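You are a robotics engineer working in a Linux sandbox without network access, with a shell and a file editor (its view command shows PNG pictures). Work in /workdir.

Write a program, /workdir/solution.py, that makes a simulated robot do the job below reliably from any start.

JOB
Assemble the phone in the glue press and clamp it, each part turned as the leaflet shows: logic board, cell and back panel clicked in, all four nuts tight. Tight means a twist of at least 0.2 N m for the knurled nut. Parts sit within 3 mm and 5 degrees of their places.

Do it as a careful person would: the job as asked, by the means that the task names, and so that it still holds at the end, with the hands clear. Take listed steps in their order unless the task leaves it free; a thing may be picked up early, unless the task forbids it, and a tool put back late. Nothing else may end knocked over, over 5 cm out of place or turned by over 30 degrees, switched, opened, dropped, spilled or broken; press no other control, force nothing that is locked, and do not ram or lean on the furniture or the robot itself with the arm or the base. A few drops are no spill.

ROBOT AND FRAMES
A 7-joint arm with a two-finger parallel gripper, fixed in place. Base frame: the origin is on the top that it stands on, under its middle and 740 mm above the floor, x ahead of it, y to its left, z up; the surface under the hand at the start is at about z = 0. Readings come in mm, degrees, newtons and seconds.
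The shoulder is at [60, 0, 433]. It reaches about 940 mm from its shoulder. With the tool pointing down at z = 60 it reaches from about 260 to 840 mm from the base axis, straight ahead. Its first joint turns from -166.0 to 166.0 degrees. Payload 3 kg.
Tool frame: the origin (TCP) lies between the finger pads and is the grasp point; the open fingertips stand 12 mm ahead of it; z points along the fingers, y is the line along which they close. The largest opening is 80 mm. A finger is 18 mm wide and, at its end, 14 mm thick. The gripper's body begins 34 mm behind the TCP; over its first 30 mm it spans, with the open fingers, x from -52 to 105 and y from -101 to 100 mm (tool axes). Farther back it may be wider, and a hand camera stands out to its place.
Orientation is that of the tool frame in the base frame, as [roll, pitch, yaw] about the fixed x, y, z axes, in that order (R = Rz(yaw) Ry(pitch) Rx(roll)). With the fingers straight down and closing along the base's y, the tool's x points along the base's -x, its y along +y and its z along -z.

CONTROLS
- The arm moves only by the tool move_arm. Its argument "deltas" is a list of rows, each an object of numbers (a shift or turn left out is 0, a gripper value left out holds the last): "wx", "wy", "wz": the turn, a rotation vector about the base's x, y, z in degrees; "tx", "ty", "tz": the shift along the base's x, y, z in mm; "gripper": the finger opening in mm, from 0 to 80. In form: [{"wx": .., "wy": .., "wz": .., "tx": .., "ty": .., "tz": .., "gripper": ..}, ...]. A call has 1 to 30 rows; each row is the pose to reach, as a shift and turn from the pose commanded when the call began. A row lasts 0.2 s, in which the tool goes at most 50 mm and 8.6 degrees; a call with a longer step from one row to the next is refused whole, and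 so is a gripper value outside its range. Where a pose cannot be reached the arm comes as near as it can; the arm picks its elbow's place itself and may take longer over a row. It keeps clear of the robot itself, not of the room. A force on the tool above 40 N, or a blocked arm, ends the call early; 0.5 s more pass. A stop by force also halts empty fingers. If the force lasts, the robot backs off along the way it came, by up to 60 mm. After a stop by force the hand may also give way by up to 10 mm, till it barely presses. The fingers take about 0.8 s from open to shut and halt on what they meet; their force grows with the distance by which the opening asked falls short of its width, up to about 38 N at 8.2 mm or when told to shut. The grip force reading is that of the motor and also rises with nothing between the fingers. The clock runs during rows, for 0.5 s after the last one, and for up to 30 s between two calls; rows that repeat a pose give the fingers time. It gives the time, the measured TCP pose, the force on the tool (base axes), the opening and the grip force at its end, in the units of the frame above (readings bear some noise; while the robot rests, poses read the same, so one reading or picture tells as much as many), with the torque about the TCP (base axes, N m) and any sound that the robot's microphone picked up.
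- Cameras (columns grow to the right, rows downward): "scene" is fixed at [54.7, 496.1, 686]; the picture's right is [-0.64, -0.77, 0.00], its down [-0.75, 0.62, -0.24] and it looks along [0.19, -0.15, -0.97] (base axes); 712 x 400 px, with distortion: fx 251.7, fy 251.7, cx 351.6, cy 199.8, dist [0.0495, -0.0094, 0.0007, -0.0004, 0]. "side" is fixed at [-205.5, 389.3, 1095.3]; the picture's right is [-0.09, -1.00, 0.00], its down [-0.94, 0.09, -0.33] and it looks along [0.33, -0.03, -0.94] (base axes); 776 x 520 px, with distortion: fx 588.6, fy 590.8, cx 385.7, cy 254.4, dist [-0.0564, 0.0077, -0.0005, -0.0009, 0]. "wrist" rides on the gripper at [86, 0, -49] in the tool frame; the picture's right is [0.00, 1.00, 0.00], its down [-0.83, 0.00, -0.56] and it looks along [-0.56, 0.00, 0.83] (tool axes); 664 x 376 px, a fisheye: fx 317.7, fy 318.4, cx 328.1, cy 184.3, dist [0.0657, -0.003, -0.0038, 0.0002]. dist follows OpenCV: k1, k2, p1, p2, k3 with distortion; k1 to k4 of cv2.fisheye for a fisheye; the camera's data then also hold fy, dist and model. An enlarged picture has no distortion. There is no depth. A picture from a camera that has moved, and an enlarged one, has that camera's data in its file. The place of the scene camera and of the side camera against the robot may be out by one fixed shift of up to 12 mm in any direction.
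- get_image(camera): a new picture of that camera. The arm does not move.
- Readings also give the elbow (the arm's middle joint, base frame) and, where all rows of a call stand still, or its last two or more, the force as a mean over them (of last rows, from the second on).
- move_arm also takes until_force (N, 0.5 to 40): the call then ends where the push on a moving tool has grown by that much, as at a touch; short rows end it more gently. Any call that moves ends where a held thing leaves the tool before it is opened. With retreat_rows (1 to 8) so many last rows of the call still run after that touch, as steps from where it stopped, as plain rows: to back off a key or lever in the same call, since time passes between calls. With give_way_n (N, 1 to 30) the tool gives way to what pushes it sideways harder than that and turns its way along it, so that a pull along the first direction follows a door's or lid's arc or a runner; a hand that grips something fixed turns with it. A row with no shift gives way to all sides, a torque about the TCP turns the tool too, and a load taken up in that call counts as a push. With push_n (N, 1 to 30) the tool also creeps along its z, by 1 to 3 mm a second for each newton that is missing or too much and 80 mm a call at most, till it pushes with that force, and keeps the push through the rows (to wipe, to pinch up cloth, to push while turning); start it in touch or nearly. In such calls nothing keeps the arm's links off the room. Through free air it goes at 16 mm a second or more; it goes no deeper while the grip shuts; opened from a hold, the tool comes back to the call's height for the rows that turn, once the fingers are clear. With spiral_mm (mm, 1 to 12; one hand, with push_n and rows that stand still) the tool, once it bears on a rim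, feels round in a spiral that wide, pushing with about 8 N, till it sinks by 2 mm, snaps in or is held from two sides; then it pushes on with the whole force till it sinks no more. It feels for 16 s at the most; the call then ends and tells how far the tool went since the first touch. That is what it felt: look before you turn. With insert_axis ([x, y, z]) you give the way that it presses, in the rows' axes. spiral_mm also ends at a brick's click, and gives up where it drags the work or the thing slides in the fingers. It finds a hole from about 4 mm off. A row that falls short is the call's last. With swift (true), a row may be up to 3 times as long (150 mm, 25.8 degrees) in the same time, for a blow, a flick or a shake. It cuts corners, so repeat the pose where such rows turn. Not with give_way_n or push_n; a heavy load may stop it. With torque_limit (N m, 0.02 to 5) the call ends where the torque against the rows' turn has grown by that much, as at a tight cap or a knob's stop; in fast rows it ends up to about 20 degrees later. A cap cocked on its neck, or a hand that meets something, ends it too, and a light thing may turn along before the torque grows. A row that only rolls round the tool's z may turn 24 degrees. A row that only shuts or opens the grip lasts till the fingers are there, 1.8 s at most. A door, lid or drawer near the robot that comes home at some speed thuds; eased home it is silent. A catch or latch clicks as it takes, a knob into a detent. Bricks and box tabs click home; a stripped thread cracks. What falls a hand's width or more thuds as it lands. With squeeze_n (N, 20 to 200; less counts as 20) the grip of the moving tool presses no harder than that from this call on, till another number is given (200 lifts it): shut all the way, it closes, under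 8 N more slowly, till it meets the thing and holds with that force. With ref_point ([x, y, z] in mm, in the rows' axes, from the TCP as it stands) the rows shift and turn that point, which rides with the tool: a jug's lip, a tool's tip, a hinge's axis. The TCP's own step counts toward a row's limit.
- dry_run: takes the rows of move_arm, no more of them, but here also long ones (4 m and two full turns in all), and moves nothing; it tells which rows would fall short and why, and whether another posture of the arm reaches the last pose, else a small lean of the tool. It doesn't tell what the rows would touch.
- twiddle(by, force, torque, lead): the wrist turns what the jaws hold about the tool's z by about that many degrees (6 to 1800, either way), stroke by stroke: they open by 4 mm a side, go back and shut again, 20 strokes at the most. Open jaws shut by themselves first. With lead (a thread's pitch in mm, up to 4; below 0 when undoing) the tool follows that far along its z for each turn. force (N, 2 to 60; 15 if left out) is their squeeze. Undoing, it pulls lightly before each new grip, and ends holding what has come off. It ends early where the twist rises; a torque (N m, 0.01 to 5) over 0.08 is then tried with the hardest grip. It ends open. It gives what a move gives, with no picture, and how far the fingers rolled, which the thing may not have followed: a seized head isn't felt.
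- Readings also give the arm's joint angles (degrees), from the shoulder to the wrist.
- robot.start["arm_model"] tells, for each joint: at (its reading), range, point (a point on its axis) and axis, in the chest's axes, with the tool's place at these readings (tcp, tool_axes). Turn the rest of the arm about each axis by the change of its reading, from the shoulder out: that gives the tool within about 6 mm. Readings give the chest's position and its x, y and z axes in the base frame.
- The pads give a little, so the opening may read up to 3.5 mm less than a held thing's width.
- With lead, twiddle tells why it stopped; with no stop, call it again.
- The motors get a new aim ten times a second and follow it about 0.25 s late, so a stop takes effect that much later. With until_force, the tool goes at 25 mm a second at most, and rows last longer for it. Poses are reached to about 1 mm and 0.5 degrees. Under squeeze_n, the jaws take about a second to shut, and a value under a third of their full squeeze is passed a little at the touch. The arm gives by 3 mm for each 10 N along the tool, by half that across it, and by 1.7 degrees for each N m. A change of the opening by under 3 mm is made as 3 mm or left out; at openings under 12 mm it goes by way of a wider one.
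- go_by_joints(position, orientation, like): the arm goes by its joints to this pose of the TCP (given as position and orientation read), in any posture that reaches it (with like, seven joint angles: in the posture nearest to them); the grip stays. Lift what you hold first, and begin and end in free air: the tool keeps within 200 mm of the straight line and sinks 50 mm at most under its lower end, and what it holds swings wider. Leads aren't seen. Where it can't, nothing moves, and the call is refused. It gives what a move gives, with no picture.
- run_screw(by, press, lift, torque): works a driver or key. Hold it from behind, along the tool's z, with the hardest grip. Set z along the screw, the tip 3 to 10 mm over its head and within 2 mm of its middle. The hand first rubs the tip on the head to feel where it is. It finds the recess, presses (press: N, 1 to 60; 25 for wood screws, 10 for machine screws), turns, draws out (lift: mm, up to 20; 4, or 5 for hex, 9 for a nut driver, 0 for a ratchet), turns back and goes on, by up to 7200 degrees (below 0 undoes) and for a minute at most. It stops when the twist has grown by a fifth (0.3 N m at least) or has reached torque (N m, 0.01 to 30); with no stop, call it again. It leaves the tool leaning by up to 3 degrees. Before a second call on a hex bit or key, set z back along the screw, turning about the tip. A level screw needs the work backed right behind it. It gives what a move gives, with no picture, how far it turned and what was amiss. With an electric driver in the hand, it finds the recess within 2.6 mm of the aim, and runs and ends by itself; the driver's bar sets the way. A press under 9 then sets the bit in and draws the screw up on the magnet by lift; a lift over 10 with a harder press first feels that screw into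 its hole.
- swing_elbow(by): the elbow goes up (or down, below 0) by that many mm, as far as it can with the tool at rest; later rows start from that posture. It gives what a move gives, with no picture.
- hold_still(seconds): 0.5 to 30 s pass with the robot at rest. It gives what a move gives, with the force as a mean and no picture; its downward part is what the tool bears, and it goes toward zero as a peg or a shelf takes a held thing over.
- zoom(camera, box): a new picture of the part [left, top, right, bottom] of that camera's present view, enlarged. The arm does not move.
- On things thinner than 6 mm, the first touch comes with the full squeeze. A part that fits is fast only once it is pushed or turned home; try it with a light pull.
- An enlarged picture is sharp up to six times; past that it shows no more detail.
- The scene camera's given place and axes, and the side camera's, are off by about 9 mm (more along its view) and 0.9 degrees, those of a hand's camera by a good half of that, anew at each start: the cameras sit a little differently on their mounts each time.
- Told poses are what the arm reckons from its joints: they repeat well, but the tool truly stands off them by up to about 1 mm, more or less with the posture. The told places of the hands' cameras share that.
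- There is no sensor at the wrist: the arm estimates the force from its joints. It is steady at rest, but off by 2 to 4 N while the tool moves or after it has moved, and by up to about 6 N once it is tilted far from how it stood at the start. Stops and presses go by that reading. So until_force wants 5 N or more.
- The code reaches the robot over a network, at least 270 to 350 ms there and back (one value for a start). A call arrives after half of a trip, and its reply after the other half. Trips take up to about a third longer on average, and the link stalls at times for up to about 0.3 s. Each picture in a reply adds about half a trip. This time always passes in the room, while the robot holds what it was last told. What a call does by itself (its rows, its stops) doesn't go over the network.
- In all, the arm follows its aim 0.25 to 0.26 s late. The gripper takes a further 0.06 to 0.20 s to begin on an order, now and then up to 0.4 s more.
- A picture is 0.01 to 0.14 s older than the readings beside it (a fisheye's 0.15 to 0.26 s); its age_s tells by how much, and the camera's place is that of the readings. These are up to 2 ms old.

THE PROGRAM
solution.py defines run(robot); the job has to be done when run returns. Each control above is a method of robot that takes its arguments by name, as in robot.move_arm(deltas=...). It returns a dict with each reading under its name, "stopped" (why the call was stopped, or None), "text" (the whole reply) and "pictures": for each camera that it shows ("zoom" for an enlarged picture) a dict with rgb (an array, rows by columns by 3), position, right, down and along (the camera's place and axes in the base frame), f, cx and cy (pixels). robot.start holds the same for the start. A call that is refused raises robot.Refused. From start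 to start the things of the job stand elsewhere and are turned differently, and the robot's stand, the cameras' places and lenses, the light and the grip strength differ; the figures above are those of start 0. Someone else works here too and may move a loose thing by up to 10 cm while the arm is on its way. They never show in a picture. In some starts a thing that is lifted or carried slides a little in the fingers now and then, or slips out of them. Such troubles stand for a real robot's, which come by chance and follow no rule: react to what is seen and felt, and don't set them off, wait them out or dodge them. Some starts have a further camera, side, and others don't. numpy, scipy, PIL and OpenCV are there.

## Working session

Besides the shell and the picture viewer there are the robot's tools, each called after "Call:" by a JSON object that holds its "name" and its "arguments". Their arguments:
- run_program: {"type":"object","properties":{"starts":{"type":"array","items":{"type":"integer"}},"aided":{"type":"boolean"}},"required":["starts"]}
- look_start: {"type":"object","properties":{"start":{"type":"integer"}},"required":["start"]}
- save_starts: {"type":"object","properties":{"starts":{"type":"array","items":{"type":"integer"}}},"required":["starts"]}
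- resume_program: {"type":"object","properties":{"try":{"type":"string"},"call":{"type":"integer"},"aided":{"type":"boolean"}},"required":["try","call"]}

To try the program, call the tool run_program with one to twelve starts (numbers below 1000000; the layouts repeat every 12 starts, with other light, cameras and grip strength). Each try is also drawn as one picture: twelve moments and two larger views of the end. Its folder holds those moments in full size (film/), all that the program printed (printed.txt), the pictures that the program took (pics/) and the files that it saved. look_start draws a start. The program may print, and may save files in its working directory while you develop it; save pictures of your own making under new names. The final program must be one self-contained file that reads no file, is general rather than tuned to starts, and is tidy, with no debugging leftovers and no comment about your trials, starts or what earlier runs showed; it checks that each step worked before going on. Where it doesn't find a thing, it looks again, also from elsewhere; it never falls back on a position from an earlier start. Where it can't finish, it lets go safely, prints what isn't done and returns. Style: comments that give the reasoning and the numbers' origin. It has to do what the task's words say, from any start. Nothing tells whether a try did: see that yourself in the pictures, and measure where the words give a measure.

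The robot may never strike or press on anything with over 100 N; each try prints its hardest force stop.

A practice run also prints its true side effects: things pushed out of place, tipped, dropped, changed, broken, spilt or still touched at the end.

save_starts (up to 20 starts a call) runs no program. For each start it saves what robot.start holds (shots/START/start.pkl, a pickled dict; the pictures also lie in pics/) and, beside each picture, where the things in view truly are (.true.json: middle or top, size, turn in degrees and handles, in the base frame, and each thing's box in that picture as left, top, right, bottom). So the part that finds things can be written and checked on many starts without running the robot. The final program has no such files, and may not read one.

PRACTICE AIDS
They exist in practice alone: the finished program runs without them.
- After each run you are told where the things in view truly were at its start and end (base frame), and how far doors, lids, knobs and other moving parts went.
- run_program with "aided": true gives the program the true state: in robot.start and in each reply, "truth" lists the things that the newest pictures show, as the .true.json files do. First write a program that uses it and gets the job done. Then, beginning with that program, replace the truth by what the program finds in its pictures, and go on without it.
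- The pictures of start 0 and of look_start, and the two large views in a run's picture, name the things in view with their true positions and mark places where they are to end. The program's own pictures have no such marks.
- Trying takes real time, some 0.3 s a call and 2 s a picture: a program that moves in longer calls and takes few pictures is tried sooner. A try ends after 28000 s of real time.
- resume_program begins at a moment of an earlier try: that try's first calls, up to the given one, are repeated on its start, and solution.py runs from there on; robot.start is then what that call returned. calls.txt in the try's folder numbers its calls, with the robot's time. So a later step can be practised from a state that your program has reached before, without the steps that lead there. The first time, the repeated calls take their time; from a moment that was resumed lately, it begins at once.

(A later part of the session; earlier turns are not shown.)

```bash
cd /workdir && cat dev/dsum.py && cat dev/drop.py && cat dev/hook.py && cat dev/build.py
```

```text
"""one line per drop: python3 dev/dsum.py 026"""
import sys,glob,re
for d in sorted(glob.glob(f'/workdir/runs/{sys.argv[1]}*')):
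    print('#',d.split('/')[-1]); line=''
    ab={'it is not where it was seen':'N','it had to be dragged clear':'D','it has to be taken another way':'A','the fingers met something beside it':'M','the fingers did not shut on it':'S','no way was found to take it':'W','it does not lie in its seat':'L','it has slipped out of the fingers':'slip','SLIP':'','FLIPPED':'','it does not go into its seat':'J','it does not go home':'H','no free route was found':'R','the hand has no room there':'room','no place was found to put it down':'P'}
    for l in open(d+'/log.txt'):
        b=l[12:].strip()
        if b.startswith('## DROPPED'):
            m=re.match(r'## DROPPED (\w+).*press \[(.*?)\].* t (\d+) y \S+ (\d+)',b)
            line+=f"{m[4]} {m[1]} ({','.join(x.strip('.') for x in m[2].split())}) t{m[3]}: " if m else b
        elif b.startswith('trouble:'): line+=ab.get(b[9:],b[9:40])+' ' if ab.get(b[9:])!='' else ''
        elif b.startswith('!! WRONG'): line+='wrong '
        elif b.startswith('!! SEEK'): line+='SEEKFAIL '
        elif b.startswith('!! GAVE'): line+='GAVEUP '
        elif 'force' in b and b.startswith('! m') : line+='40N '
        elif b.startswith('== done'):
            if len(sys.argv)<3 or line.split(':')[-1].strip(): print(' ',line or b[8:18])
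            line=''
    if line: print('  ..',line)
# ---- development: drop each part once on its way (even starts mod 24 < 12) or turn it over (else), and let the program recover
import re
S=int(re.findall(r'start(\d+)',os.getcwd())[0]); RNG=np.random.default_rng(S+int(os.path.basename(os.getcwd())[:3])*1000); FLIP=(S//12)%2==1
STOP_AT=8
class D: left=None; done=set(); data=[]
def shots(job,thing,near):
    sc,p=job.scout,job.pilot; V=[p.look(np.r_[near[:2],10],330)]
    t=trus(thing.kind,near)
    if t: L('## DROPPED',thing.kind.name,'from',near.round(),'press',apply(inv(job.room.press),t[0]['centre']).round(),'TRUE',t[0]['centre'],'t',t[0]['tilt'],'y',t[0]['yaw'],V[0].no)
    else: L('## DROPPED',thing.kind.name,'unseen')
    save_state(job)
_gbj=Arm.go_by_joints
def slip(s):
    job=G.job; s.grip(0); D.left=None; D.pending=(job.pilot.held,apply(s.tcp@job.pilot.hold,job.pilot.held.kind.middle)); raise Trouble('SLIP')
def gbj(s,goal,like):
    if D.left is not None and G.job.pilot.held:
        q=np.linspace(s.joints,like,200); T=G.job.room.chain.forward(q)[0]; d=np.r_[0,np.cumsum(np.linalg.norm(np.diff(T[:,:3,3],axis=0),axis=1))]
        if d[-1]>D.left:
            n=int(np.searchsorted(d,D.left)); cost=d/RNG.uniform(18,40)+np.arange(200)*np.abs(q[1]-q[0]).max()/7
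            ks=[int(np.searchsorted(cost,c)) for c in np.arange(cost[n],0,-1)][::-1]
            if len(ks)>20: _gbj(s,T[ks[-20]],q[ks[-20]]); ks=ks[-19:]
            more=[min(199,int(np.searchsorted(cost,cost[n]+c))) for c in (1,2)]
            rows=s.rows([T[k] for k in ks+more])
            for r in rows[-2:]: r['gripper']=min(80.,s.gap+14)
            try: s.note(s.robot.move_arm(deltas=rows))
            except s.robot.Refused: s.grip(min(80,s.gap+14))
            s.aim=s.tcp; slip(s)
        D.left-=d[-1]
    return _gbj(s,goal,like)
Arm.go_by_joints=gbj
_mh2=Scout.measure_hold
def mh2(s):
    if D.left is not None: s.arm.grip(min(80,s.arm.gap+14)); slip(s.arm)
    return _mh2(s)
Scout.measure_hold=mh2
_rec=Job.recover
def rec(j):
    _rec(j)
    if getattr(D,'pending',None): p,D.pending=D.pending,None; shots(j,*p)
Job.recover=rec
_take=Hands.take
def take(s,thing,seat):
    kind=thing.kind; first=id(seat) not in D.done and (kind is not CHASSIS or RNG.random()<.3 and not FLIP)
    if first and FLIP:
        ups=kind.ups; kind.ups=-ups if len(ups)==1 else np.array([(1.,0,0),(-1,0,0)]) if kind.period else np.array([pose(yaw=y)[:3,0] for y in range(0,360,10)])
        old=Planner.way_to_take; s.planner.way_to_take=lambda t,p=None: old(s.planner,t)
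        try: _take(s,thing,seat); D.done.add(id(seat)); s.tip_over()
        finally: kind.ups=ups; del s.planner.way_to_take
        D.pending=(thing,thing.middle); s.latest=None; raise Trouble('FLIPPED')
    _take(s,thing,seat)
    if first and s.pilot.held:
        D.done.add(id(seat)); far=norm((s.arm.tcp[:3,3]-s.room.press[:3,3])[:2])
        D.left=RNG.uniform(15,far+30) if RNG.random()<.55 else max(15,far+RNG.uniform(-110,110))
Hands.take=take
_scan=Scout.scan
def scan(s,attempt):
    if G.job is not None and attempt>0: L('!! SEEK FAILED'); raise GiveUp
    _scan(s,attempt)
Scout.scan=scan
class GiveUp(Exception): pass
def work2(j):
    G.job=j; j.to_do=Todo(j.to_do); save_state(j)
    while j.to_do:
        name,step,*details=j.to_do[0]
        for attempt in range(8):
            try: step(*details); break
            except GiveUp: L('!! GAVE UP',name); break
            except (Trouble,j.arm.robot.Refused) as t:
                L('trouble:',t)
                try: j.recover()
                except Trouble: pass
        else: L('!! GAVE UP',name)
        if j.pilot.held: j.hands.let_go()
        D.left=None; j.to_do.pop(0); j.hands.begin_step()
Job.work=work2
# ---- development hook: logging, checkpoints ----
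import pickle,time,os,functools,traceback,glob
np.set_printoptions(precision=2,suppress=True,linewidth=200)
def sh(T): return np.r_[T[:3,3],Rotation.from_matrix(T[:3,:3]).as_euler('xyz',degrees=True)]
class G: n=0; t=0; log=None; depth=0; job=None; views=0; truth=[]; t0=time.time(); last=None
def L(*a): G.log.write(f'{G.n:4d} {G.t:6.0f} '+' '*G.depth+' '.join(f'{x:.2f}' if isinstance(x,(float,np.floating)) else str(x) for x in a)+'\n'); G.log.flush()
class Spy:
    def __init__(s,r): s.r=r; s.start=r.start; s.Refused=r.Refused
    def __getattr__(s,k):
        def f(**kw):
            try: x=getattr(s.r,k)(**kw)
            except s.r.Refused as e: L('!REFUSED',k,str(e)[:30],G.q,np.round(kw.get('like',0)),np.round(kw.get('position',0))); raise
            G.n+=1; G.t=x.get('time',G.t); G.last=x; G.q=x.get('joint angles',getattr(G,'q',0))
            if x.get('truth'): G.truth=x['truth']
            odd=[l[:110] for l in x['text'].split('\n') if l.startswith('heard') or 'out of reach' in l]
            st=x.get('stopped')
            if st or odd:
                calm=st and ('as much as was asked' in st or 'torque grew' in st)
                L('.' if calm and not odd else '!',k,(st or '')[:25 if calm else 150] if not calm else st[-22:],odd or '',np.array(x['position']),np.array(x['ft_force']),'gap',x['finger_gap'],*(('tq',x['wrist_torque'],x['grasp_force']) if 'torque_limit' in kw else ()))
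            return x
        return f
def trace(cls,name,pre=None,post=None):
    old=getattr(cls,name)
    @functools.wraps(old)
    def new(*a,**k):
        if pre: L(name,*pre(*a,**k))
        G.depth+=bool(pre); t=time.process_time()
        try: r=old(*a,**k)
        except Exception as e:
            G.depth-=bool(pre); L('!',name,'raised',repr(e)); raise
        G.depth-=bool(pre)
        said=post and post(r,*a,**k)
        if said is not None: L(name,'->',*said,f'[{time.process_time()-t:.0f}s]' if time.process_time()-t>4 else '')
        return r
    setattr(cls,name,new)
_look=Arm.look
def look(s,point,field):
    v=_look(s,point,field); v.no=G.n
    d={k:x for k,x in v.__dict__.items() if k not in('_tones','hand','rgb')}; d.update(solids=v.hand.solids,boxes=v.hand.boxes,tcp=s.tcp,truth=G.truth)
    os.makedirs('views',exist_ok=True); pickle.dump(d,open(f'views/{G.n}.pkl','wb')); cv2.imwrite(f'views/{G.n}.png',v.rgb[:,:,::-1],[cv2.IMWRITE_PNG_COMPRESSION,1])
    return v
Arm.look=look
FITS=[]
_fit=fit
def fit(shape,guess,views,spread,screen=None,enough=.8,tries=8):
    r=_fit(shape,guess,views,spread,screen,enough,tries); FITS.append(r); return r
_judge=judge
def judge(*a):
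    r=_judge(*a); SURE.append(r[1]); return r
SURE=[]
def sup(): s=[round(f[1],2) for f in FITS[-3:]]; n=len(FITS); FITS.clear(); u=max(SURE,default=0); SURE.clear(); return f'sup{s}/{n} sure {u:.2f}'
def wy(w): return 'NONE' if w.tool is None else f'cost {w.cost:.1f} lean {180-tilt_of(w.tool):.0f} drop {w.drop:.1f} q {np.round(w.joints).astype(int)}'
TN={'chassis':'phone chassis','camera':'rear camera','buzzer':'buzzer motor','speaker':'ringer speaker','port board':'port board','logic board':'logic board','cell':'pouch cell','back panel':'back panel','pressure plate':'pressure plate','bar':'clamp bar','sleeve':'stop sleeve','nut':'knurled nut'}
def trus(kind,near): return sorted((x for x in G.truth if x['name']==TN[kind.name]),key=lambda x:norm(x['centre']-near))
def tru(t): return ''.join(f"TRUE {np.array(x['centre']).astype(int)} t{x['tilt']} y{x['yaw']:.0f}" for x in trus(t.kind,t.middle)[:1])
def nos(V): return [v.no for v in V]
trace(Planner,'way_to_take',None,lambda r,s,t,p=None:(wy(r[0]),'w',r[1],'' if r[0].tool is None else sh(inv(t.place)@r[0].tool).round()))
trace(Planner,'way_to_put',None,lambda r,*a:(wy(r),))
trace(Planner,'way_to_touch',None,lambda r,s,p,*a:(wy(r),'' if r.tool is None else sh(inv(s.room.press)@r.tool).round(1)))
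trace(Planner,'way_to_turn',None,lambda r,*a:(wy(r[0]),len(r[1])))
trace(Scout,'measure',None,lambda r,s,t,V:(r,nos(V),sh(t.place),sup(),tru(t) if t.stray else ''))
trace(Scout,'measure_press',None,lambda r,s,V,i:(r,nos(V),sh(s.room.press)[[0,1,2,5]],sup()))
trace(Scout,'calibrate_camera',None,lambda r,s:(sh(s.arm.fix),sh(s.room.press),sup()))
trace(Scout,'survey',None,lambda r,s,*a:(nos(s.overview),[(t.kind.name[:4],*sh(t.place)[[0,1,2,5]].round().astype(int).tolist(),int(tilt_of(t.place))) for t in s.room.things],sup()))
def trup(k,p): return ''.join(f"TRUE {np.array(x['centre']).astype(int)} t{x['tilt']} y{x['yaw']:.0f}" for x in trus(k,p)[:1])
trace(Scout,'locate',None,lambda r,s,k,p,V,*a:(nos(V),p.round(),'none' if r[0] is None else f'{apply(r[0],k.middle).round()} t{tilt_of(r[0]):.0f} merit {r[1]:.2f}',trup(k,p)))
trace(Scout,'leads',lambda s,k,V:(nos(V),),lambda r,*a:(np.round(r).tolist(),))
trace(Scout,'tie_heights',None,lambda r,s,x:(x,))
trace(Scout,'seek',lambda s,k:(k.name,None if s.last_seen is None else s.last_seen[:3,3]),lambda r,s,k:('FOUND',s.room.things[-1].middle.round(),round(tilt_of(s.room.things[-1].place)),tru(s.room.things[-1]),sup()))
trace(Scout,'find_press_again',lambda s:())
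_mh=Scout.measure_hold
def mh(s):
    h=s.pilot.hold; r=_mh(s); L('measure_hold ->',r,[G.n],sh(inv(h)@s.pilot.hold),sup()); return r
Scout.measure_hold=mh
trace(Arm,'settle',None,lambda r,s,g,b,w:(r,s.tcp[:3,3]-g[:3,3],turn_between(g,s.tcp)))
trace(Hands,'take',lambda s,t,p:(t.kind.name,))
trace(Hands,'grasp',None,lambda r,s,*a:('gap',s.arm.gap,s.width,s.arm.reply['grasp_force']))
trace(Hands,'put',lambda s,seat:())
trace(Hands,'set_aside',lambda s,g=None:())
trace(Hands,'release',lambda s,w,p,seat=None:(sh(inv(p)@s.arm.tcp@s.pilot.hold),))
trace(Hands,'inspect',None,lambda r,s,t,V:(nos(V),None if r is None else sh(r),sup()))
trace(Hands,'drag',lambda s,t:())
trace(Hands,'tip_over',lambda s:())
trace(Hands,'slide',lambda s,w,x,st:(x,))
trace(Planner,'way_to_tip',None,lambda r,s,t,h,*a:(wy(r),'' if r.tool is None else tipped_by(t.kind,r.tool@h)))
trace(Hands,'touch',None,lambda r,s,*a:(tips_height(s.arm.tcp)-s.room.press[2,3],))
trace(Hands,'stands_proud',None,lambda r,*a:(r,))
trace(Hands,'clicks',None,lambda r,*a:(r,))
trace(Hands,'rub',lambda s,t,o,c:(c,))
trace(Hands,'tighten',lambda s,n:(),lambda r,s,n:(n.turned,))
trace(Pilot,'route',None,lambda r,s,a,b,c:(len(r),a.round(),b.round()) if len(r)>2 or not r else None)
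KN={k.name:k for k in KINDS}
def save_state(j):
    seats=[s for k,s in STEPS]
    st=dict(n=G.n,fix=j.arm.fix,aim=j.arm.aim,press=j.room.press,beyond=j.room.beyond.__dict__,left=len(j.to_do),overview=nos(j.scout.overview),dir=getattr(G,'dir',os.getcwd()),
      things=[(t.kind.name,t.place,next((i for i,s in enumerate(seats) if s is t.seat),None)) for t in j.room.things])
    pickle.dump(st,open(f'state{G.n}.pkl','wb'))
def load_view(d,no):
    x=pickle.load(open(f'{d}/views/{no}.pkl','rb')); v=View.__new__(View); v.__dict__.update(x); v._tones={}; v.hand=Shape(); v.hand.solids=x['solids']; v.hand.boxes=x['boxes']
    v.rgb=cv2.imread(f'{d}/views/{no}.png')[:,:,::-1].copy(); return v
def load_state(j,st):
    j.arm.fix=st['fix']; j.room.press=st['press']; j.room.beyond.__dict__.update(st['beyond']); j.to_do=j.to_do[len(j.to_do)-st['left']:]; j.arm.aim=st['aim']
    for n,p,i in st['things']:
        t=Thing(KN[n],p); t.seat=None if i is None else STEPS[i][1]; j.room.things.append(t)
    j.scout.overview=[load_view(st['dir'],no) for no in st['overview']]; G.dir=st['dir']
STOP_AT=0
class Todo(list):
    def pop(s,k):
        r=list.pop(s,k); save_state(G.job); L('== done',r[0],f'real {time.time()-G.t0:.0f} cpu {time.process_time():.0f}')
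        if len(s)<=STOP_AT: s.clear()
        return r
_work=Job.work
def work(j):
    G.job=j; j.to_do=Todo(j.to_do); save_state(j); L('== start',f'real {time.time()-G.t0:.0f} cpu {time.process_time():.0f}'); _work(j)
Job.work=work
_run=run
def run(robot):
    G.log=open('log.txt','w'); spy=Spy(robot)
    try:
        if 'pictures' in robot.start and 'wrist' in robot.start['pictures'] and robot.start['time']==0: return _run(spy)
        d,n=open('/workdir/dev/resume.txt').read().split(); st=pickle.load(open(f'/workdir/runs/{d}/state{n}.pkl','rb')); G.n=int(n)
        s0=pickle.load(open(f"/workdir/shots/{int(d.split('start')[1])%12}/start.pkl",'rb'))
        spy.start=dict(s0,**{k:v for k,v in robot.start.items() if k!='pictures'}); spy.start['pictures']=spy.get_image(camera='wrist')['pictures']
        j=Job(spy); load_state(j,st); j.work(); j.finish()
    except Exception:
        L(traceback.format_exc()); print(traceback.format_exc()[-600:])
import glob,sys
src=[open(f).read().rstrip('\n') for f in sorted(glob.glob('/workdir/src/*.py'))]
txt=src[0]
for s in src[1:]: txt+='\n\n\n'+s.lstrip('\n')
for f in sys.argv[1:]: txt+='\n\n\n'+open(f).read()
open('/workdir/solution.py','w').write(txt.rstrip('\n')+'\n')
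compile(txt,'s','exec')
```

```bash
cd /workdir && python3 dev/dsum.py 030
```

```text
# 030_start48
  chassis in
  85 camera (-133,27,2) t0: 
  139 buzzer (-106,47,1) t0: A 
  210 speaker (8,-94,1) t0: 40N 
  254 port (14,-91,1) t180: A A 
  384 logic (-122,57,1) t0: 
  440 cell (-127,-26,1) t0: 
  492 back (-37,1,28) t4: 
  550 pressure (98,112,9) t5: 
  605 sleeve (13,9,46) t0: 
  649 sleeve (34,-8,45) t0: 
  730 sleeve (56,122,12) t0: 
  784 sleeve (219,93,19) t0: 
  835 bar (13,-75,28) t82: 
  893 bar (36,-149,5) t0: 
  944 nut (159,-180,6) t0: 
  994 nut (159,-181,7) t0: 
  1040 nut (160,-181,6) t0: SEEKFAIL GAVEUP 
  SEEKFAIL GAVEUP 
# 030_start49
  chassis in
  93 camera (-41,-180,7) t90: A 
  175 buzzer (-19,-99,8) t54: D D A 
  286 speaker (-38,-86,2) t0: 40N 40N 
  336 port (23,2,20) t180: N N D N N A 40N S GAVEUP 
  448 logic (-257,-49,10) t180: M A 
  556 cell (-107,-15,11) t16: 
  613 back (-22,5,28) t4: 
  666 pressure (44,86,12) t14: 
  S N slip 779 sleeve (80,169,12) t0: 
  825 sleeve (-52,-130,8) t90: 
  881 sleeve (208,179,7) t90: D 
  D 978 sleeve (38,-46,24) t0: 
  1033 bar (180,-8,13) t180: M 
  40N D M M D 1186 bar (91,86,14) t9: 
  1234 nut (-1,-120,7) t0: slip 
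  1320 nut (-38,48,58) t0: 
  1376 nut (-38,48,58) t0: A 
  1455 nut (-37,47,58) t0: SEEKFAIL GAVEUP 
# 030_start50
  chassis in
  91 camera (-73,53,14) t0: 
  151 buzzer (-36,111,2) t0: 
  205 speaker (-56,-125,2) t0: 
  263 port (43,8,21) t178: D N N N N N SEEKFAIL GAVEUP 
  406 logic (-73,75,10) t25: 
  466 cell (6,-81,9) t16: 40N 40N H SEEKFAIL GAVEUP 
  772 back (-44,-2,30) t2: 40N 40N 40N 40N 40N 40N 40N 40N 40N H 40N 40N 40N 40N 40N 40N 40N 40N 40N H M 40N 40N 40N 40N 40N 40N 40N 40N 40N H A A 40N A GAVEUP 
  1548 pressure (-52,136,12) t174: A 
  1653 sleeve (-30,22,46) t2: 
  1708 sleeve (-31,21,46) t2: 
  1780 sleeve (-45,-20,45) t2: SEEKFAIL GAVEUP 
  SEEKFAIL GAVEUP 
  1925 bar (-20,-54,29) t24: A A A 
  2420 bar (-33,1,53) t16: stopped on the way: the force o 
  2500 nut (181,186,7) t0: 
  2557 nut (182,186,7) t0: 
  2605 nut (38,-48,57) t0: 
  2651 nut (38,-48,58) t0: 
# 030_start51
  chassis in
  83 camera (-117,85,2) t0: 40N S 
  144 buzzer (-216,-129,10) t0: 
  196 speaker (-138,-72,2) t0: 
  248 port (-36,-148,2) t180: A A 
  slip 380 logic (-184,-173,7) t166: A slip 
  495 cell (-367,-55,10) t0: 
  554 back (-0,-1,25) t0: SEEKFAIL GAVEUP 
  608 pressure (-43,121,5) t180: A M 
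  708 sleeve (-91,-7,19) t91: R 
  778 sleeve (170,136,28) t0: 
  827 sleeve (38,-48,24) t0: 
  881 sleeve (-90,-8,19) t91: N M M D M M D GAVEUP 
  1090 bar (170,-5,21) t0: 
  1144 bar (169,-4,21) t0: 
  1169 nut (511,103,7) t0: 
  1215 nut (511,103,7) t0: 
  1261 nut (511,103,7) t0: 
  1309 nut (512,103,7) t0: 
# 030_start52
  51 chassis (-26,6,29) t9: 
  98 camera (-49,87,2) t0: 
  163 buzzer (-115,45,2) t0: A 
  245 speaker (-110,71,2) t0: 
  306 port (-183,44,9) t0: N 
  390 logic (-267,-28,10) t0: 
  449 cell (-100,91,2) t0: 
  502 back (-32,117,13) t154: 40N D M N M D M N GAVEUP 
  624 pressure (187,120,19) t13: 
  683 sleeve (3,131,13) t0: 
  735 sleeve (-38,47,24) t0: N 
  804 sleeve (39,-48,23) t0: 
  D 873 sleeve (39,-47,24) t0: 
  956 bar (178,8,14) t0: 
  1013 bar (141,50,5) t0: M M 40N D M M D M GAVEUP 
  1139 nut (188,-157,7) t0: 
  1184 nut (189,-156,7) t0: 
  1234 nut (38,-73,14) t133: A 
  1311 nut (-30,22,52) t180: N A 
# 030_start53
  chassis in
  78 camera (-51,98,2) t180: A 
  184 buzzer (44,120,1) t180: A 
  287 speaker (-12,-80,1) t0: 
  339 port (12,-140,1) t0: 
  409 logic (-42,-7,21) t0: 
  442 cell (-60,101,1) t0: 
  498 back (-394,37,15) t14: D D D 
  631 pressure (78,116,9) t4: 
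  680 sleeve (187,89,19) t0: 
  736 sleeve (21,8,46) t0: 
  785 sleeve (39,-47,24) t0: 
  D D D 883 sleeve (40,-46,24) t0: D D D D GAVEUP 
  976 bar (115,27,5) t180: 
  M M D M M D D D GAVEUP 
  1160 nut (136,-158,7) t0: 
  1213 nut (136,-158,7) t0: 
  1263 nut (5,-231,6) t0: slip 
  1348 nut (-37,-47,57) t0: 
# 030_start54
  chassis in
  96 camera (-74,109,1) t0: 
  174 buzzer (-118,54,1) t0: A 
  267 speaker (-31,78,1) t0: 
  347 port (-89,100,1) t0: 
  397 logic (-115,68,1) t0: 
  452 cell (-302,11,9) t0: M M D M 
  581 back (-110,31,21) t11: 
  632 pressure (107,97,24) t6: A 
  800 sleeve (15,52,20) t90: 
  859 sleeve (15,52,19) t90: 
  907 sleeve (80,110,11) t0: 
  963 sleeve (-39,47,23) t0: 
  1013 bar (103,8,15) t172: 
  1054 bar (87,111,12) t7: 
  1103 nut (347,114,15) t7: 
  1145 nut (-37,47,58) t0: 
  1190 nut (-37,47,57) t0: M M D 
  1290 nut (-37,47,58) t0: A 
# 030_start55
  51 chassis (8,131,4) t180: SEEKFAIL GAVEUP 
  155 camera (-51,111,2) t0: M M D M M D M GAVEUP 
  281 buzzer (-35,21,17) t0: 
  .. 310 speaker (-48,86,2) t0: 
# 030_start56
  A 
  126 camera (-53,20,20) t0: 
  156 buzzer (-147,48,10) t0: 
  208 speaker (-10,97,2) t0: L D 
  310 port (106,15,6) t157: M A A 
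  438 logic (-20,129,2) t0: A 
  521 cell (-60,116,2) t0: 
  586 back (-22,113,1) t0: D D 40N A slip 
  727 pressure (4,7,35) t0: A 
  801 sleeve (309,186,12) t0: 
  846 sleeve (38,-48,24) t0: A A A A A A A GAVEUP 
  1742 sleeve (38,-48,24) t0: N N N 
  N N N N N N N N GAVEUP 
  1948 bar (107,-31,10) t144: 
  40N D D 40N D 40N D M M D M GAVEUP 
  2151 nut (443,86,7) t0: 
  2203 nut (443,86,7) t0: 
  2259 nut (38,-47,58) t0: A A 
  2343 nut (38,-48,58) t0: M M D slip 
# 030_start57
  chassis in
  77 camera (-31,89,2) t0: 
  129 buzzer (-155,-28,2) t0: M M D 
  231 speaker (-206,1,10) t0: 
  276 port (-13,87,1) t0: 
  it is no longer in the fingers 363 logic (-237,-102,10) t0: M M D M A 
  505 cell (-139,7,7) t7: 
  569 back (-54,-16,30) t6: 
  625 pressure (35,85,12) t14: 
  N 699 sleeve (-44,-17,46) t0: 
  743 sleeve (-39,47,24) t0: 
  801 sleeve (-15,-49,24) t0: D D A 
  D D 956 sleeve (45,-5,42) t90: 
  1005 bar (5,-86,27) t97: 
  1046 bar (-90,-155,5) t0: 
  1098 nut (25,143,7) t0: 
  1137 nut (-25,145,7) t180: 
  1186 nut (-25,145,7) t180: 
  1234 nut (-363,-1394,-727) t90: SEEKFAIL GAVEUP 
# 030_start58
  49 chassis (-169,24,19) t7: 
  102 camera (-212,-66,10) t0: 
  162 buzzer (-93,16,13) t0: A 
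  246 speaker (-80,47,13) t0: A 
  341 port (-155,-27,9) t0: 
  406 logic (-79,82,7) t20: 
  453 cell (-178,3,15) t10: 
  503 back (-90,9,26) t9: 
  558 pressure (79,100,21) t15: 
  618 sleeve (21,91,8) t90: 
  677 sleeve (155,42,8) t90: 
  756 sleeve (37,-48,24) t0: 
  815 sleeve (294,51,16) t90: D D 
  918 bar (-13,55,31) t109: A 
  1089 bar (-43,-1,51) t15: slip A 
  1305 nut (155,-149,7) t0: 
  1361 nut (-37,-5,41) t0: SEEKFAIL GAVEUP 
  SEEKFAIL GAVEUP 
  SEEKFAIL GAVEUP 
# 030_start59
  chassis in
  88 camera (-118,14,2) t0: M M 40N D M M 40N D M GAVEUP 
  204 buzzer (-87,75,2) t0: A 
  287 speaker (-53,56,13) t180: D D A 40N 40N 
  397 port (-105,5,3) t16: D A 
  486 logic (-24,86,1) t0: 
  540 cell (-217,-80,17) t0: 
  594 back (1,-1,25) t0: 
  635 pressure (140,121,16) t10: 
  693 sleeve (14,106,12) t0: 
  753 sleeve (0,117,8) t90: 
  805 sleeve (39,-47,24) t0: N SEEKFAIL GAVEUP 
  SEEKFAIL GAVEUP 
  1001 bar (9,66,26) t159: 
  1047 bar (40,0,40) t0: 
  1073 nut (411,170,8) t15: 
  1130 nut (172,38,16) t15: 
  1186 nut (39,-47,58) t0: 
  1240 nut (39,-47,58) t0: M A 
```

```bash
cd /workdir && cat src/k_hands.py src/l_job.py
```

```text
# ----------------------------------------------------------------------------
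# Taking, putting, pressing and turning.
# ----------------------------------------------------------------------------


def differ(a, b, mm, degrees):
    return norm(a[:3, 3] - b[:3, 3]) > mm or norm(turn_between(a, b)) > degrees


def tips_height(tool):
    return apply(tool, [(-9, 0, TIP), (9, 0, TIP)])[:, 2].min()


class Hands:
    def __init__(self, scout):
        self.scout, self.pilot, self.arm, self.room = scout, scout.pilot, scout.arm, scout.room
        self.planner = Planner(self.room)
        self.width = 0.0        # of the held thing between the pads
        self.begin_step()

    def begin_step(self):
        self.latest = None      # the way last tried
        self.chanced = False    # whether the thing has once been left where it fell
        self.fumbles = 0        # how often the fingers have failed to take it where it lies
        self.planner.failed = []

    def hover(self, way):
        if way.tool is None:
            raise Trouble("the hand has no room there")
        self.latest = way
        goal = shifted(way.tool, way.back)
        if not self.pilot.travel(goal, self.room.chain.solve([goal], way.joints)[0][0]):
            raise Trouble("no free route was found")

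    def peek(self, way, point, field):
        """A list with a picture from beside the way's hover pose, if there is room for one."""
        there = self.pilot.go_to_peek(point, shifted(way.tool, way.back), way.joints)
        return [self.pilot.look(point, field)] if there else []

    def holds(self):
        return abs(self.arm.gap - (self.width - 1)) < 2.5       # the pads give by about 1 mm

    def check_hold(self):
        if not self.holds():
            raise Trouble("it is no longer in the fingers")

    def take(self, thing, seat):
        """Pick the thing up; if it can be done, in such a way that it can be put in the seat."""
        field, views, goal = 2.4 * thing.kind.radius + 40, [], self.room.press @ seat
        for _ in range(5):
            way, self.width = self.planner.way_to_take(thing, goal)
            if way.tool is None:
                way, self.width = self.planner.way_to_take(thing)
            if way.tool is None and len(views) > 1 or self.fumbles >= (2 if thing.stray else 4):
                self.drag(thing)
                raise Trouble("it had to be dragged clear")
            planned = thing.place
            if way.tool is None:
                views = self.scout.views_of(thing.middle, 200, field)
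            else:
                self.arm.grip(self.width + OPEN_TO_TAKE)
                if len(views) < 2:
                    views += self.peek(way, thing.middle, field)
                    if self.scout.measure(thing, views) and differ(planned, thing.place, 6, 10):
                        continue
                self.hover(way)
                views.append(self.pilot.look(thing.middle, field))
            if not self.scout.measure(thing, views[-3:]):
                # It may have been moved between the pictures.
                views, planned = views[-1:], np.eye(4)
                if not self.scout.measure(thing, views):
                    self.scout.miss(thing)
                    raise Trouble("it is not where it was seen")
            if self.fell_home(thing, seat):
                return
            if self.latest is way and not differ(planned, thing.place, 6, 10):
                way = self.planner.taker(thing, self.width)(0, thing.place @ inv(planned) @ way.tool, way.joints)
                if way.tool is not None:
                    return self.grasp(thing, way)
        self.fumble(thing, "no way was found to take it")

    def fumble(self, thing, why):
        self.fumbles += 1
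        if thing.stray:         # it may have toppled
            self.scout.miss(thing)
        raise Trouble(why)

    def fell_home(self, thing, seat):
        """Take a thing that has fallen into its seat, or all but, as put there; but once only."""
        kind, off = thing.kind, inv(self.room.press @ seat) @ thing.place
        near = (norm(off[:2, 3]) < 4 and abs(off[2, 3]) < 5 and tilt_of(off) < 35
                and abs(wrap(yaw_of(off), kind.period or 1)) < 8)
        if near and not self.chanced:
            thing.place, thing.seat, self.chanced = self.room.press @ seat, seat, True
        return thing.seat is not None

    def grasp(self, thing, way):
        arm, back = self.arm, unit(way.back)
        arm.move(shifted(way.tool, 30 * back), step=15, rest=0)
        if not arm.feel(shifted(way.tool, 5 * back), 4) and not arm.settle(way.tool, back, 0.6):
            if thing.stray and tips_height(way.tool) < thing.kind.lowest(thing.place) + 2.5 and thing.kind.top < 4.4:
                arm.feel(shifted(arm.aim, -1.5 * UP), 0.5)      # a thin thing is only caught right at the floor
        if norm(arm.tcp[:3, 3] - way.tool[:3, 3]) > 2:
            arm.move(shifted(way.tool, way.back), step=10)
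            self.fumble(thing, "the fingers met something beside it")
        arm.grip(0)
        if not self.holds():
            arm.grip(self.width + OPEN_TO_TAKE)
            arm.move(shifted(way.tool, way.back), step=10)
            self.fumble(thing, "the fingers did not shut on it")
        self.pilot.held, self.pilot.hold, self.fumbles = thing, inv(arm.tcp) @ thing.place, 0
        arm.move(shifted(arm.aim, way.back), step=10)
        self.check_hold()

    def drag(self, thing):
        """With the fingertips on it, draw a thing that can't be taken to where it can. It is then to be found anew."""
        points = apply(thing.place, thing.kind.skin)
        top = points[np.linalg.norm((points - thing.middle)[:, :2], axis=1) < 9, 2].max()
        spot, leeway = pose(*thing.middle[:2], top, yaw_of(thing.place)), np.full(2, min(10, thing.kind.radius))
        for shift in self.planner.drags(thing)[:24:3]:
            way = self.planner.way_to_touch(spot, thing, leeway, shift)
            if way.tool is not None:
                self.slide(way, shift, 3)
                thing.place = shifted(thing.place, shift)
                break
        self.scout.miss(thing)
        self.planner.failed, self.latest, self.fumbles = [], None, 0

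    def release(self, way, place, seat=None):
        thing, self.pilot.held = self.pilot.held, None
        thing.place, thing.seat = place, seat
        self.arm.grip(self.width + OPEN_TO_LEAVE)
        self.arm.move(shifted(self.arm.aim, way.back), step=10)

    def put(self, seat):
        """Put the held thing in its seat. False if that can't be done the way it is held."""
        arm, pilot, room, thing = self.arm, self.pilot, self.room, self.pilot.held
        inside = seat[2, 3] == FLOOR
        mouth = RIM if inside else STUD_TOP if thing.kind in (SLEEVE, BAR, NUT) else GUIDE_TOP
        views, jams = [], 0
        for _ in range(8):
            self.check_hold()
            way = self.planner.way_to_put(thing, pilot.hold, self.width, room.press @ seat)
            if way.tool is None:
                return False
            spot, hold = apply(room.press, seat[:3, 3] * (0.7, 0.7, 1)), pilot.hold
            planned = inv(room.press) @ way.tool @ hold
            views = views or self.peek(way, spot, 170)
            self.hover(way)
            self.check_hold()
            if not self.scout.measure_hold():
                return False
            if differ(hold, pilot.hold, 3, 5):
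                continue
            if not self.scout.measure_press(views + [pilot.look(spot, 170)], inside):
                self.scout.find_press_again()
                views = []
                continue
            # After a jam, aim a little aside, by turns to all sides.
            tool = shifted(room.press @ planned @ inv(pilot.hold), pose(yaw=137 * jams)[:3, 0] * 0.3 * max(0, jams - 1))
            above = max(0, mouth + 1.5 - seat[2, 3] - way.drop)
            if not arm.feel(shifted(tool, UP * (above + 3)), 5) and not arm.settle(shifted(tool, UP * above), UP, 0.3):
                if above:
                    arm.feel(shifted(arm.aim, -UP * (above + (not way.drop))), 2)
            self.check_hold()
            # A part that clicks rests up to 2.7 mm high till then. A nut beside its stud hangs on it 2.9 mm high.
            if arm.tcp[2, 3] - tool[2, 3] < (3.5 if thing.kind in CLICK_FITS else 2):
                self.release(way, room.press @ seat, seat)
                return True
            jams += 1
            arm.move(shifted(tool, way.back), step=10)
        return False

    def set_aside(self, goal=None):
        """Put the held thing down, where it lay or on a bare spot, so that it can be taken anew for the goal."""
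        thing, hold = self.pilot.held, self.pilot.hold
        origin = thing.place
        if least_tip(thing.kind, inv(hold)[None])[0] > 12:
            return self.tip_over()
        for place in self.places_aside(thing):
            way = self.planner.way_to_put(thing, hold, self.width, place)
            thing.place, thing.stray = place, thing.stray or place is not origin
            useful = way.cost < 14 and (goal is None or self.planner.way_to_take(thing, goal)[0].cost < 18)
            thing.place = origin
            if useful and self.set_down(way):
                return
        self.tip_over()

    def tip_over(self):
        """Set the held thing down as nearly the right way up as the hand can; it is to be found anew as it falls."""
        thing = self.pilot.held
        for spot in self.scout.bare_spots(thing):
            way = self.planner.way_to_tip(thing, self.pilot.hold, self.width, spot)
            if way.tool is not None and self.set_down(way):
                return self.scout.miss(thing)
        raise Trouble("no place was found to put it down")

    def set_down(self, way):
        """Lower the held thing by feel, for a bare spot may be on a tray, and let go. False if nothing bears it."""
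        self.hover(way)
        borne = (self.arm.feel(shifted(way.tool, UP * (TRAY_TOP + 4)), 5)
                 or self.arm.feel(shifted(way.tool, -UP * 5 * (not way.drop)), 1.5) or way.drop > 0)
        if borne:
            self.release(way, shifted(self.arm.tcp @ self.pilot.hold, -UP * way.drop))
        else:
            self.lift_off(way)
        return borne

    def places_aside(self, thing):
        """The thing's rails, if it came from there; then bare spots, with it facing the arm as the press does."""
        def bearing(point):
            return np.degrees(np.arctan2(*(point - self.room.chain.shoulder)[1::-1]))

        if not thing.stray:
            yield thing.place
        for spot in self.scout.bare_spots(thing):
            yaw = yaw_of(self.room.press) + bearing(spot) - bearing(self.room.press[:3, 3])
            yield from (pose(*spot, yaw + turn) for turn in ((0, 45, -45) if thing.kind.period else (0,)))

    def let_go(self):
        """Lower the held thing till it touches, wherever that is, and let go."""
        self.arm.feel(shifted(self.arm.aim, -UP * self.arm.aim[2, 3]), 4)
        self.release(Way(0, None, None, 60 * UP, 0), self.arm.tcp @ self.pilot.hold)

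    def inspect(self, thing, views):
        """How the thing lies against its seat, as a pose in the press's axes. One that is far off counts as loose."""
        kind, seat, screen = thing.kind, self.room.press @ thing.seat, self.room.screen(thing)
        place, sure = better(*(judge(kind, seat @ pose(yaw=yaw), views, screen, (1.5, 1.5, 0.7, 2, 2, 3), 4)
                               for yaw in (0, 180)))
        if sure < 0.45 and len(views) > 1:
            place, sure = surest([(place, sure), examine(kind, seat, views, screen)])
        off = inv(seat) @ place
        near = norm(off[:2, 3]) < 7 and tilt_of(off) < 40 and abs(wrap(yaw_of(off), kind.period or 1)) < 20
        return off if sure > 0.4 and near else None

    def look_into_press(self, thing):
        """Inspect the thing from two sides."""
        views = self.scout.views_of(thing.middle, 170, max(90, 2.4 * thing.kind.radius + 30))
        self.scout.measure_press(views, thing.seat[2, 3] == FLOOR)
        off = self.inspect(thing, views)
        if off is None:
            self.scout.miss(thing)
            raise Trouble("it does not lie in its seat")
        return off

    def way_onto(self, thing, height, drag=np.zeros(3)):
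        """The way to set the shut fingertips on a built-in thing, which is to be that high in the press."""
        leeway = np.minimum(thing.kind.size[:2] / 2 + 2, 10) * (thing.kind in LOOSE_FITS) + 2
        return self.planner.way_to_touch(self.room.press @ pose(*thing.seat[:2, 3], height),
                                         None if thing.kind is CHASSIS else thing, leeway, drag)

    def touch(self, way):
        self.arm.grip(0)
        self.hover(way)
        if not self.arm.feel(shifted(way.tool, 5 * UP), 5):
            self.arm.feel(shifted(way.tool, -6 * UP), 1)

    def slide(self, way, shift, step):
        """Draw along what the fingertips come down on: they grip it better than it grips what it lies on."""
        self.touch(way)
        self.arm.move(self.arm.aim, self.arm.aim, shifted(self.arm.aim, shift), step=step, rest=2, push_n=4)
        self.arm.move(shifted(way.tool, shift + way.back), step=15)

    def lift_off(self, way):
        self.arm.move(shifted(way.tool, way.back), step=15)

    def stands_proud(self, thing):
        """Whether the fingertips find the thing higher than it would be in its seat."""
        top = FLOOR if thing.kind is CHASSIS else max(RIM, thing.seat[2, 3] + thing.kind.top)
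        way = self.way_onto(thing, top + 2)
        self.touch(way)
        proud = tips_height(self.arm.tcp) - self.room.press[2, 3] - top
        self.lift_off(way)
        if thing.kind is CHASSIS and abs(proud) < 2:
            self.scout.tie_heights(proud)
            return False
        return proud > (0.8 if thing.kind in LOOSE_FITS else 1.5)       # a rib is 2.3 mm high

    def clicks(self, thing):
        """Press the thing home, no harder than it takes. True if it clicks, or is found to be down already."""
        arm, snaps, top = self.arm, self.arm.snaps, thing.seat[2, 3] + thing.kind.top
        way = self.way_onto(thing, top - 0.3)
        self.touch(way)
        for force in (12, 19, 27, 35):
            if arm.snaps == snaps:
                # The arm gives by 0.3 mm for each newton.
                arm.move(shifted(arm.aim, -UP * (0.3 * force + 5)), step=0.7, until_force=force)
        proud = tips_height(arm.tcp) - self.room.press[2, 3] - top
        self.lift_off(way)
        return arm.snaps > snaps or proud < 0.6         # it rests 1.4 mm high till it clicks

    def rub(self, thing, off, count):
        """Drag a thing that rests on a rib or a wall toward its seat, so that it falls in."""
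        toward = -off[:3, 3] * (1, 1, 0)
        # If the pictures' way has failed twice, try all round.
        drag = self.room.press[:3, :3] @ (unit(toward) * (norm(toward) + 1) if count % 3 < 2 and norm(toward) > 0.3
                                          else 2 * pose(yaw=137 * count)[:3, 0])
        top = FLOOR if thing.kind is CHASSIS else max(RIM, thing.seat[2, 3] + thing.kind.top)
        self.slide(self.way_onto(thing, top + 2, drag), drag, 0.5)

    def make_fast(self, thing):
        """See that the thing lies in its seat, and press it home if it is one that clicks."""
        kind = thing.kind
        off = self.inspect(thing, [self.pilot.look(thing.middle, 2.4 * kind.radius + 30)])
        for count in range(9):
            if off is None or count:
                off = self.look_into_press(thing)
            if kind in (SLEEVE, BAR, NUT):      # threaded on its stud, it can be nowhere else
                return
            if count:
                self.rub(thing, off, count - 1)
            if self.clicks(thing) if kind in CLICK_FITS else not self.stands_proud(thing):
                return
        self.scout.miss(thing)
        raise Trouble("it does not go home")

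    def tighten(self, nut):
        """Turn the nut down, stroke by stroke, till three grips in a row meet the twist at once."""
        arm, gap = self.arm, NUT.size[0] + OPEN_TO_TAKE
        way, stroke = self.planner.way_to_turn(nut)
        arm.grip(gap)
        self.hover(way)
        if arm.feel(way.tool, 4):
            raise Trouble("the fingers met something beside the nut")
        before, stops, self.width = nut.turned, 0, NUT.size[0]
        while stops < (3 if nut.turned > 5.5 * 360 else 10):       # an early stop is likely to be noise
            if nut.turned > before + 11 * 360:
                raise Trouble("the nut turns without getting tight")
            arm.grip(0)
            self.check_hold()
            # The thread's pitch is 1 mm. The reading is noisy, so the limit is well over the 0.2 N m asked;
            # but once the thread's 6.2 turns are used up, it must be one at which a weak grip does not slip.
            arm.move(*(shifted(tool, -UP * k * 7.5 / 360) for k, tool in enumerate(stroke) if k),
                     torque_limit=0.33 if nut.turned < 7.5 * 360 else 0.23)
            stopped, angle = "torque" in (arm.reply["stopped"] or ""), norm(turn_between(way.tool, arm.tcp))
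            nut.turned += angle
            stops = 0 if not stopped else stops + 1 if angle < 40 else 1
            arm.grip(gap)
            arm.move(*stroke[:max(1, int(angle / 7.5)):3][::-1], turn=24, swift=True)
            if angle < 10 and not stopped:
                raise Trouble("the hand can't turn that way")
        nut.place = shifted(self.room.press @ nut.seat, -6.2 * UP)
        self.lift_off(way)
# ----------------------------------------------------------------------------
# The job.
# ----------------------------------------------------------------------------


class Job:
    def __init__(self, robot):
        self.arm, self.room = Arm(robot), Room(robot.start)
        self.pilot = Pilot(self.arm, self.room)
        self.scout = Scout(self.pilot)
        self.hands = Hands(self.scout)
        self.to_do = [(f"{kind.name} in its place", self.build_in, kind, seat) for kind, seat in STEPS]
        # Tightening one nut may ease another, so the round is made twice.
        self.to_do += [("nut tight", self.tighten, seat) for kind, seat in STEPS if kind is NUT] * 2

    def seated(self, seat):
        return next((thing for thing in self.room.things if thing.seat is seat), None)

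    def build_in(self, kind, seat):
        room, hands = self.room, self.hands
        while not self.seated(seat):
            if not self.pilot.held:
                if len(room.of(kind)) < kind.count:
                    self.scout.seek(kind)
                loose = [thing for thing in room.of(kind) if thing.seat is None]
                if len(loose) > 1:
                    loose.sort(key=lambda thing: hands.planner.way_to_take(thing, room.press @ seat)[0].cost)
                hands.take(loose[0], seat)
            elif not hands.put(seat):
                hands.set_aside(room.press @ seat)
                raise Trouble("it has to be taken another way")
        hands.make_fast(self.seated(seat))

    def tighten(self, seat):
        self.hands.tighten(self.seated(seat))

    def recover(self):
        """Get clear after a step has failed, and note a load that is gone."""
        arm, pilot = self.arm, self.pilot
        if self.hands.latest:
            self.hands.planner.failed.append(self.hands.latest.tool)
        if pilot.held and not self.hands.holds():
            thing, pilot.held = pilot.held, None
            thing.place = arm.tcp @ pilot.hold
            self.scout.miss(thing)
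        if not pilot.held and arm.gap > 3:
            arm.grip(min(80, arm.gap + OPEN_TO_LEAVE))
        arm.feel(shifted(arm.tcp, UP * max(0, CARRY + 30 - arm.tcp[2, 3])), 5, 15)

    def work(self):
        while self.to_do:
            name, step, *details = self.to_do[0]
            for attempt in range(16):
                try:
                    step(*details)
                    break
                except (Trouble, self.arm.robot.Refused) as trouble:
                    print(f"{name}: {trouble}")
                    self.recover()
            else:
                raise Trouble(f"gave up on: {name}")
            self.to_do.pop(0)
            self.hands.begin_step()

    def finish(self):
        """Let go of what is held, and take the hand up and away."""
        try:
            if self.pilot.held:
                self.hands.set_aside()
        except Trouble:
            self.hands.let_go()
        self.arm.move(shifted(self.arm.aim, UP * max(0, 180 - self.arm.aim[2, 3])), step=25)


def run(robot):
    job = Job(robot)
    try:
        # The leaflet is 270 mm high, and the hand may start beside it.
        job.arm.move(shifted(job.arm.aim, UP * max(0, 380 - job.arm.aim[2, 3])))
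        job.scout.survey(robot.start["pictures"].values())
        job.work()
    except (Trouble, robot.Refused) as trouble:
        print(trouble)
    try:
        job.finish()
    except (Trouble, robot.Refused) as trouble:
        print(trouble)
    print("Not done: " + ", ".join(step[0] for step in job.to_do) if job.to_do else "Done.")
```

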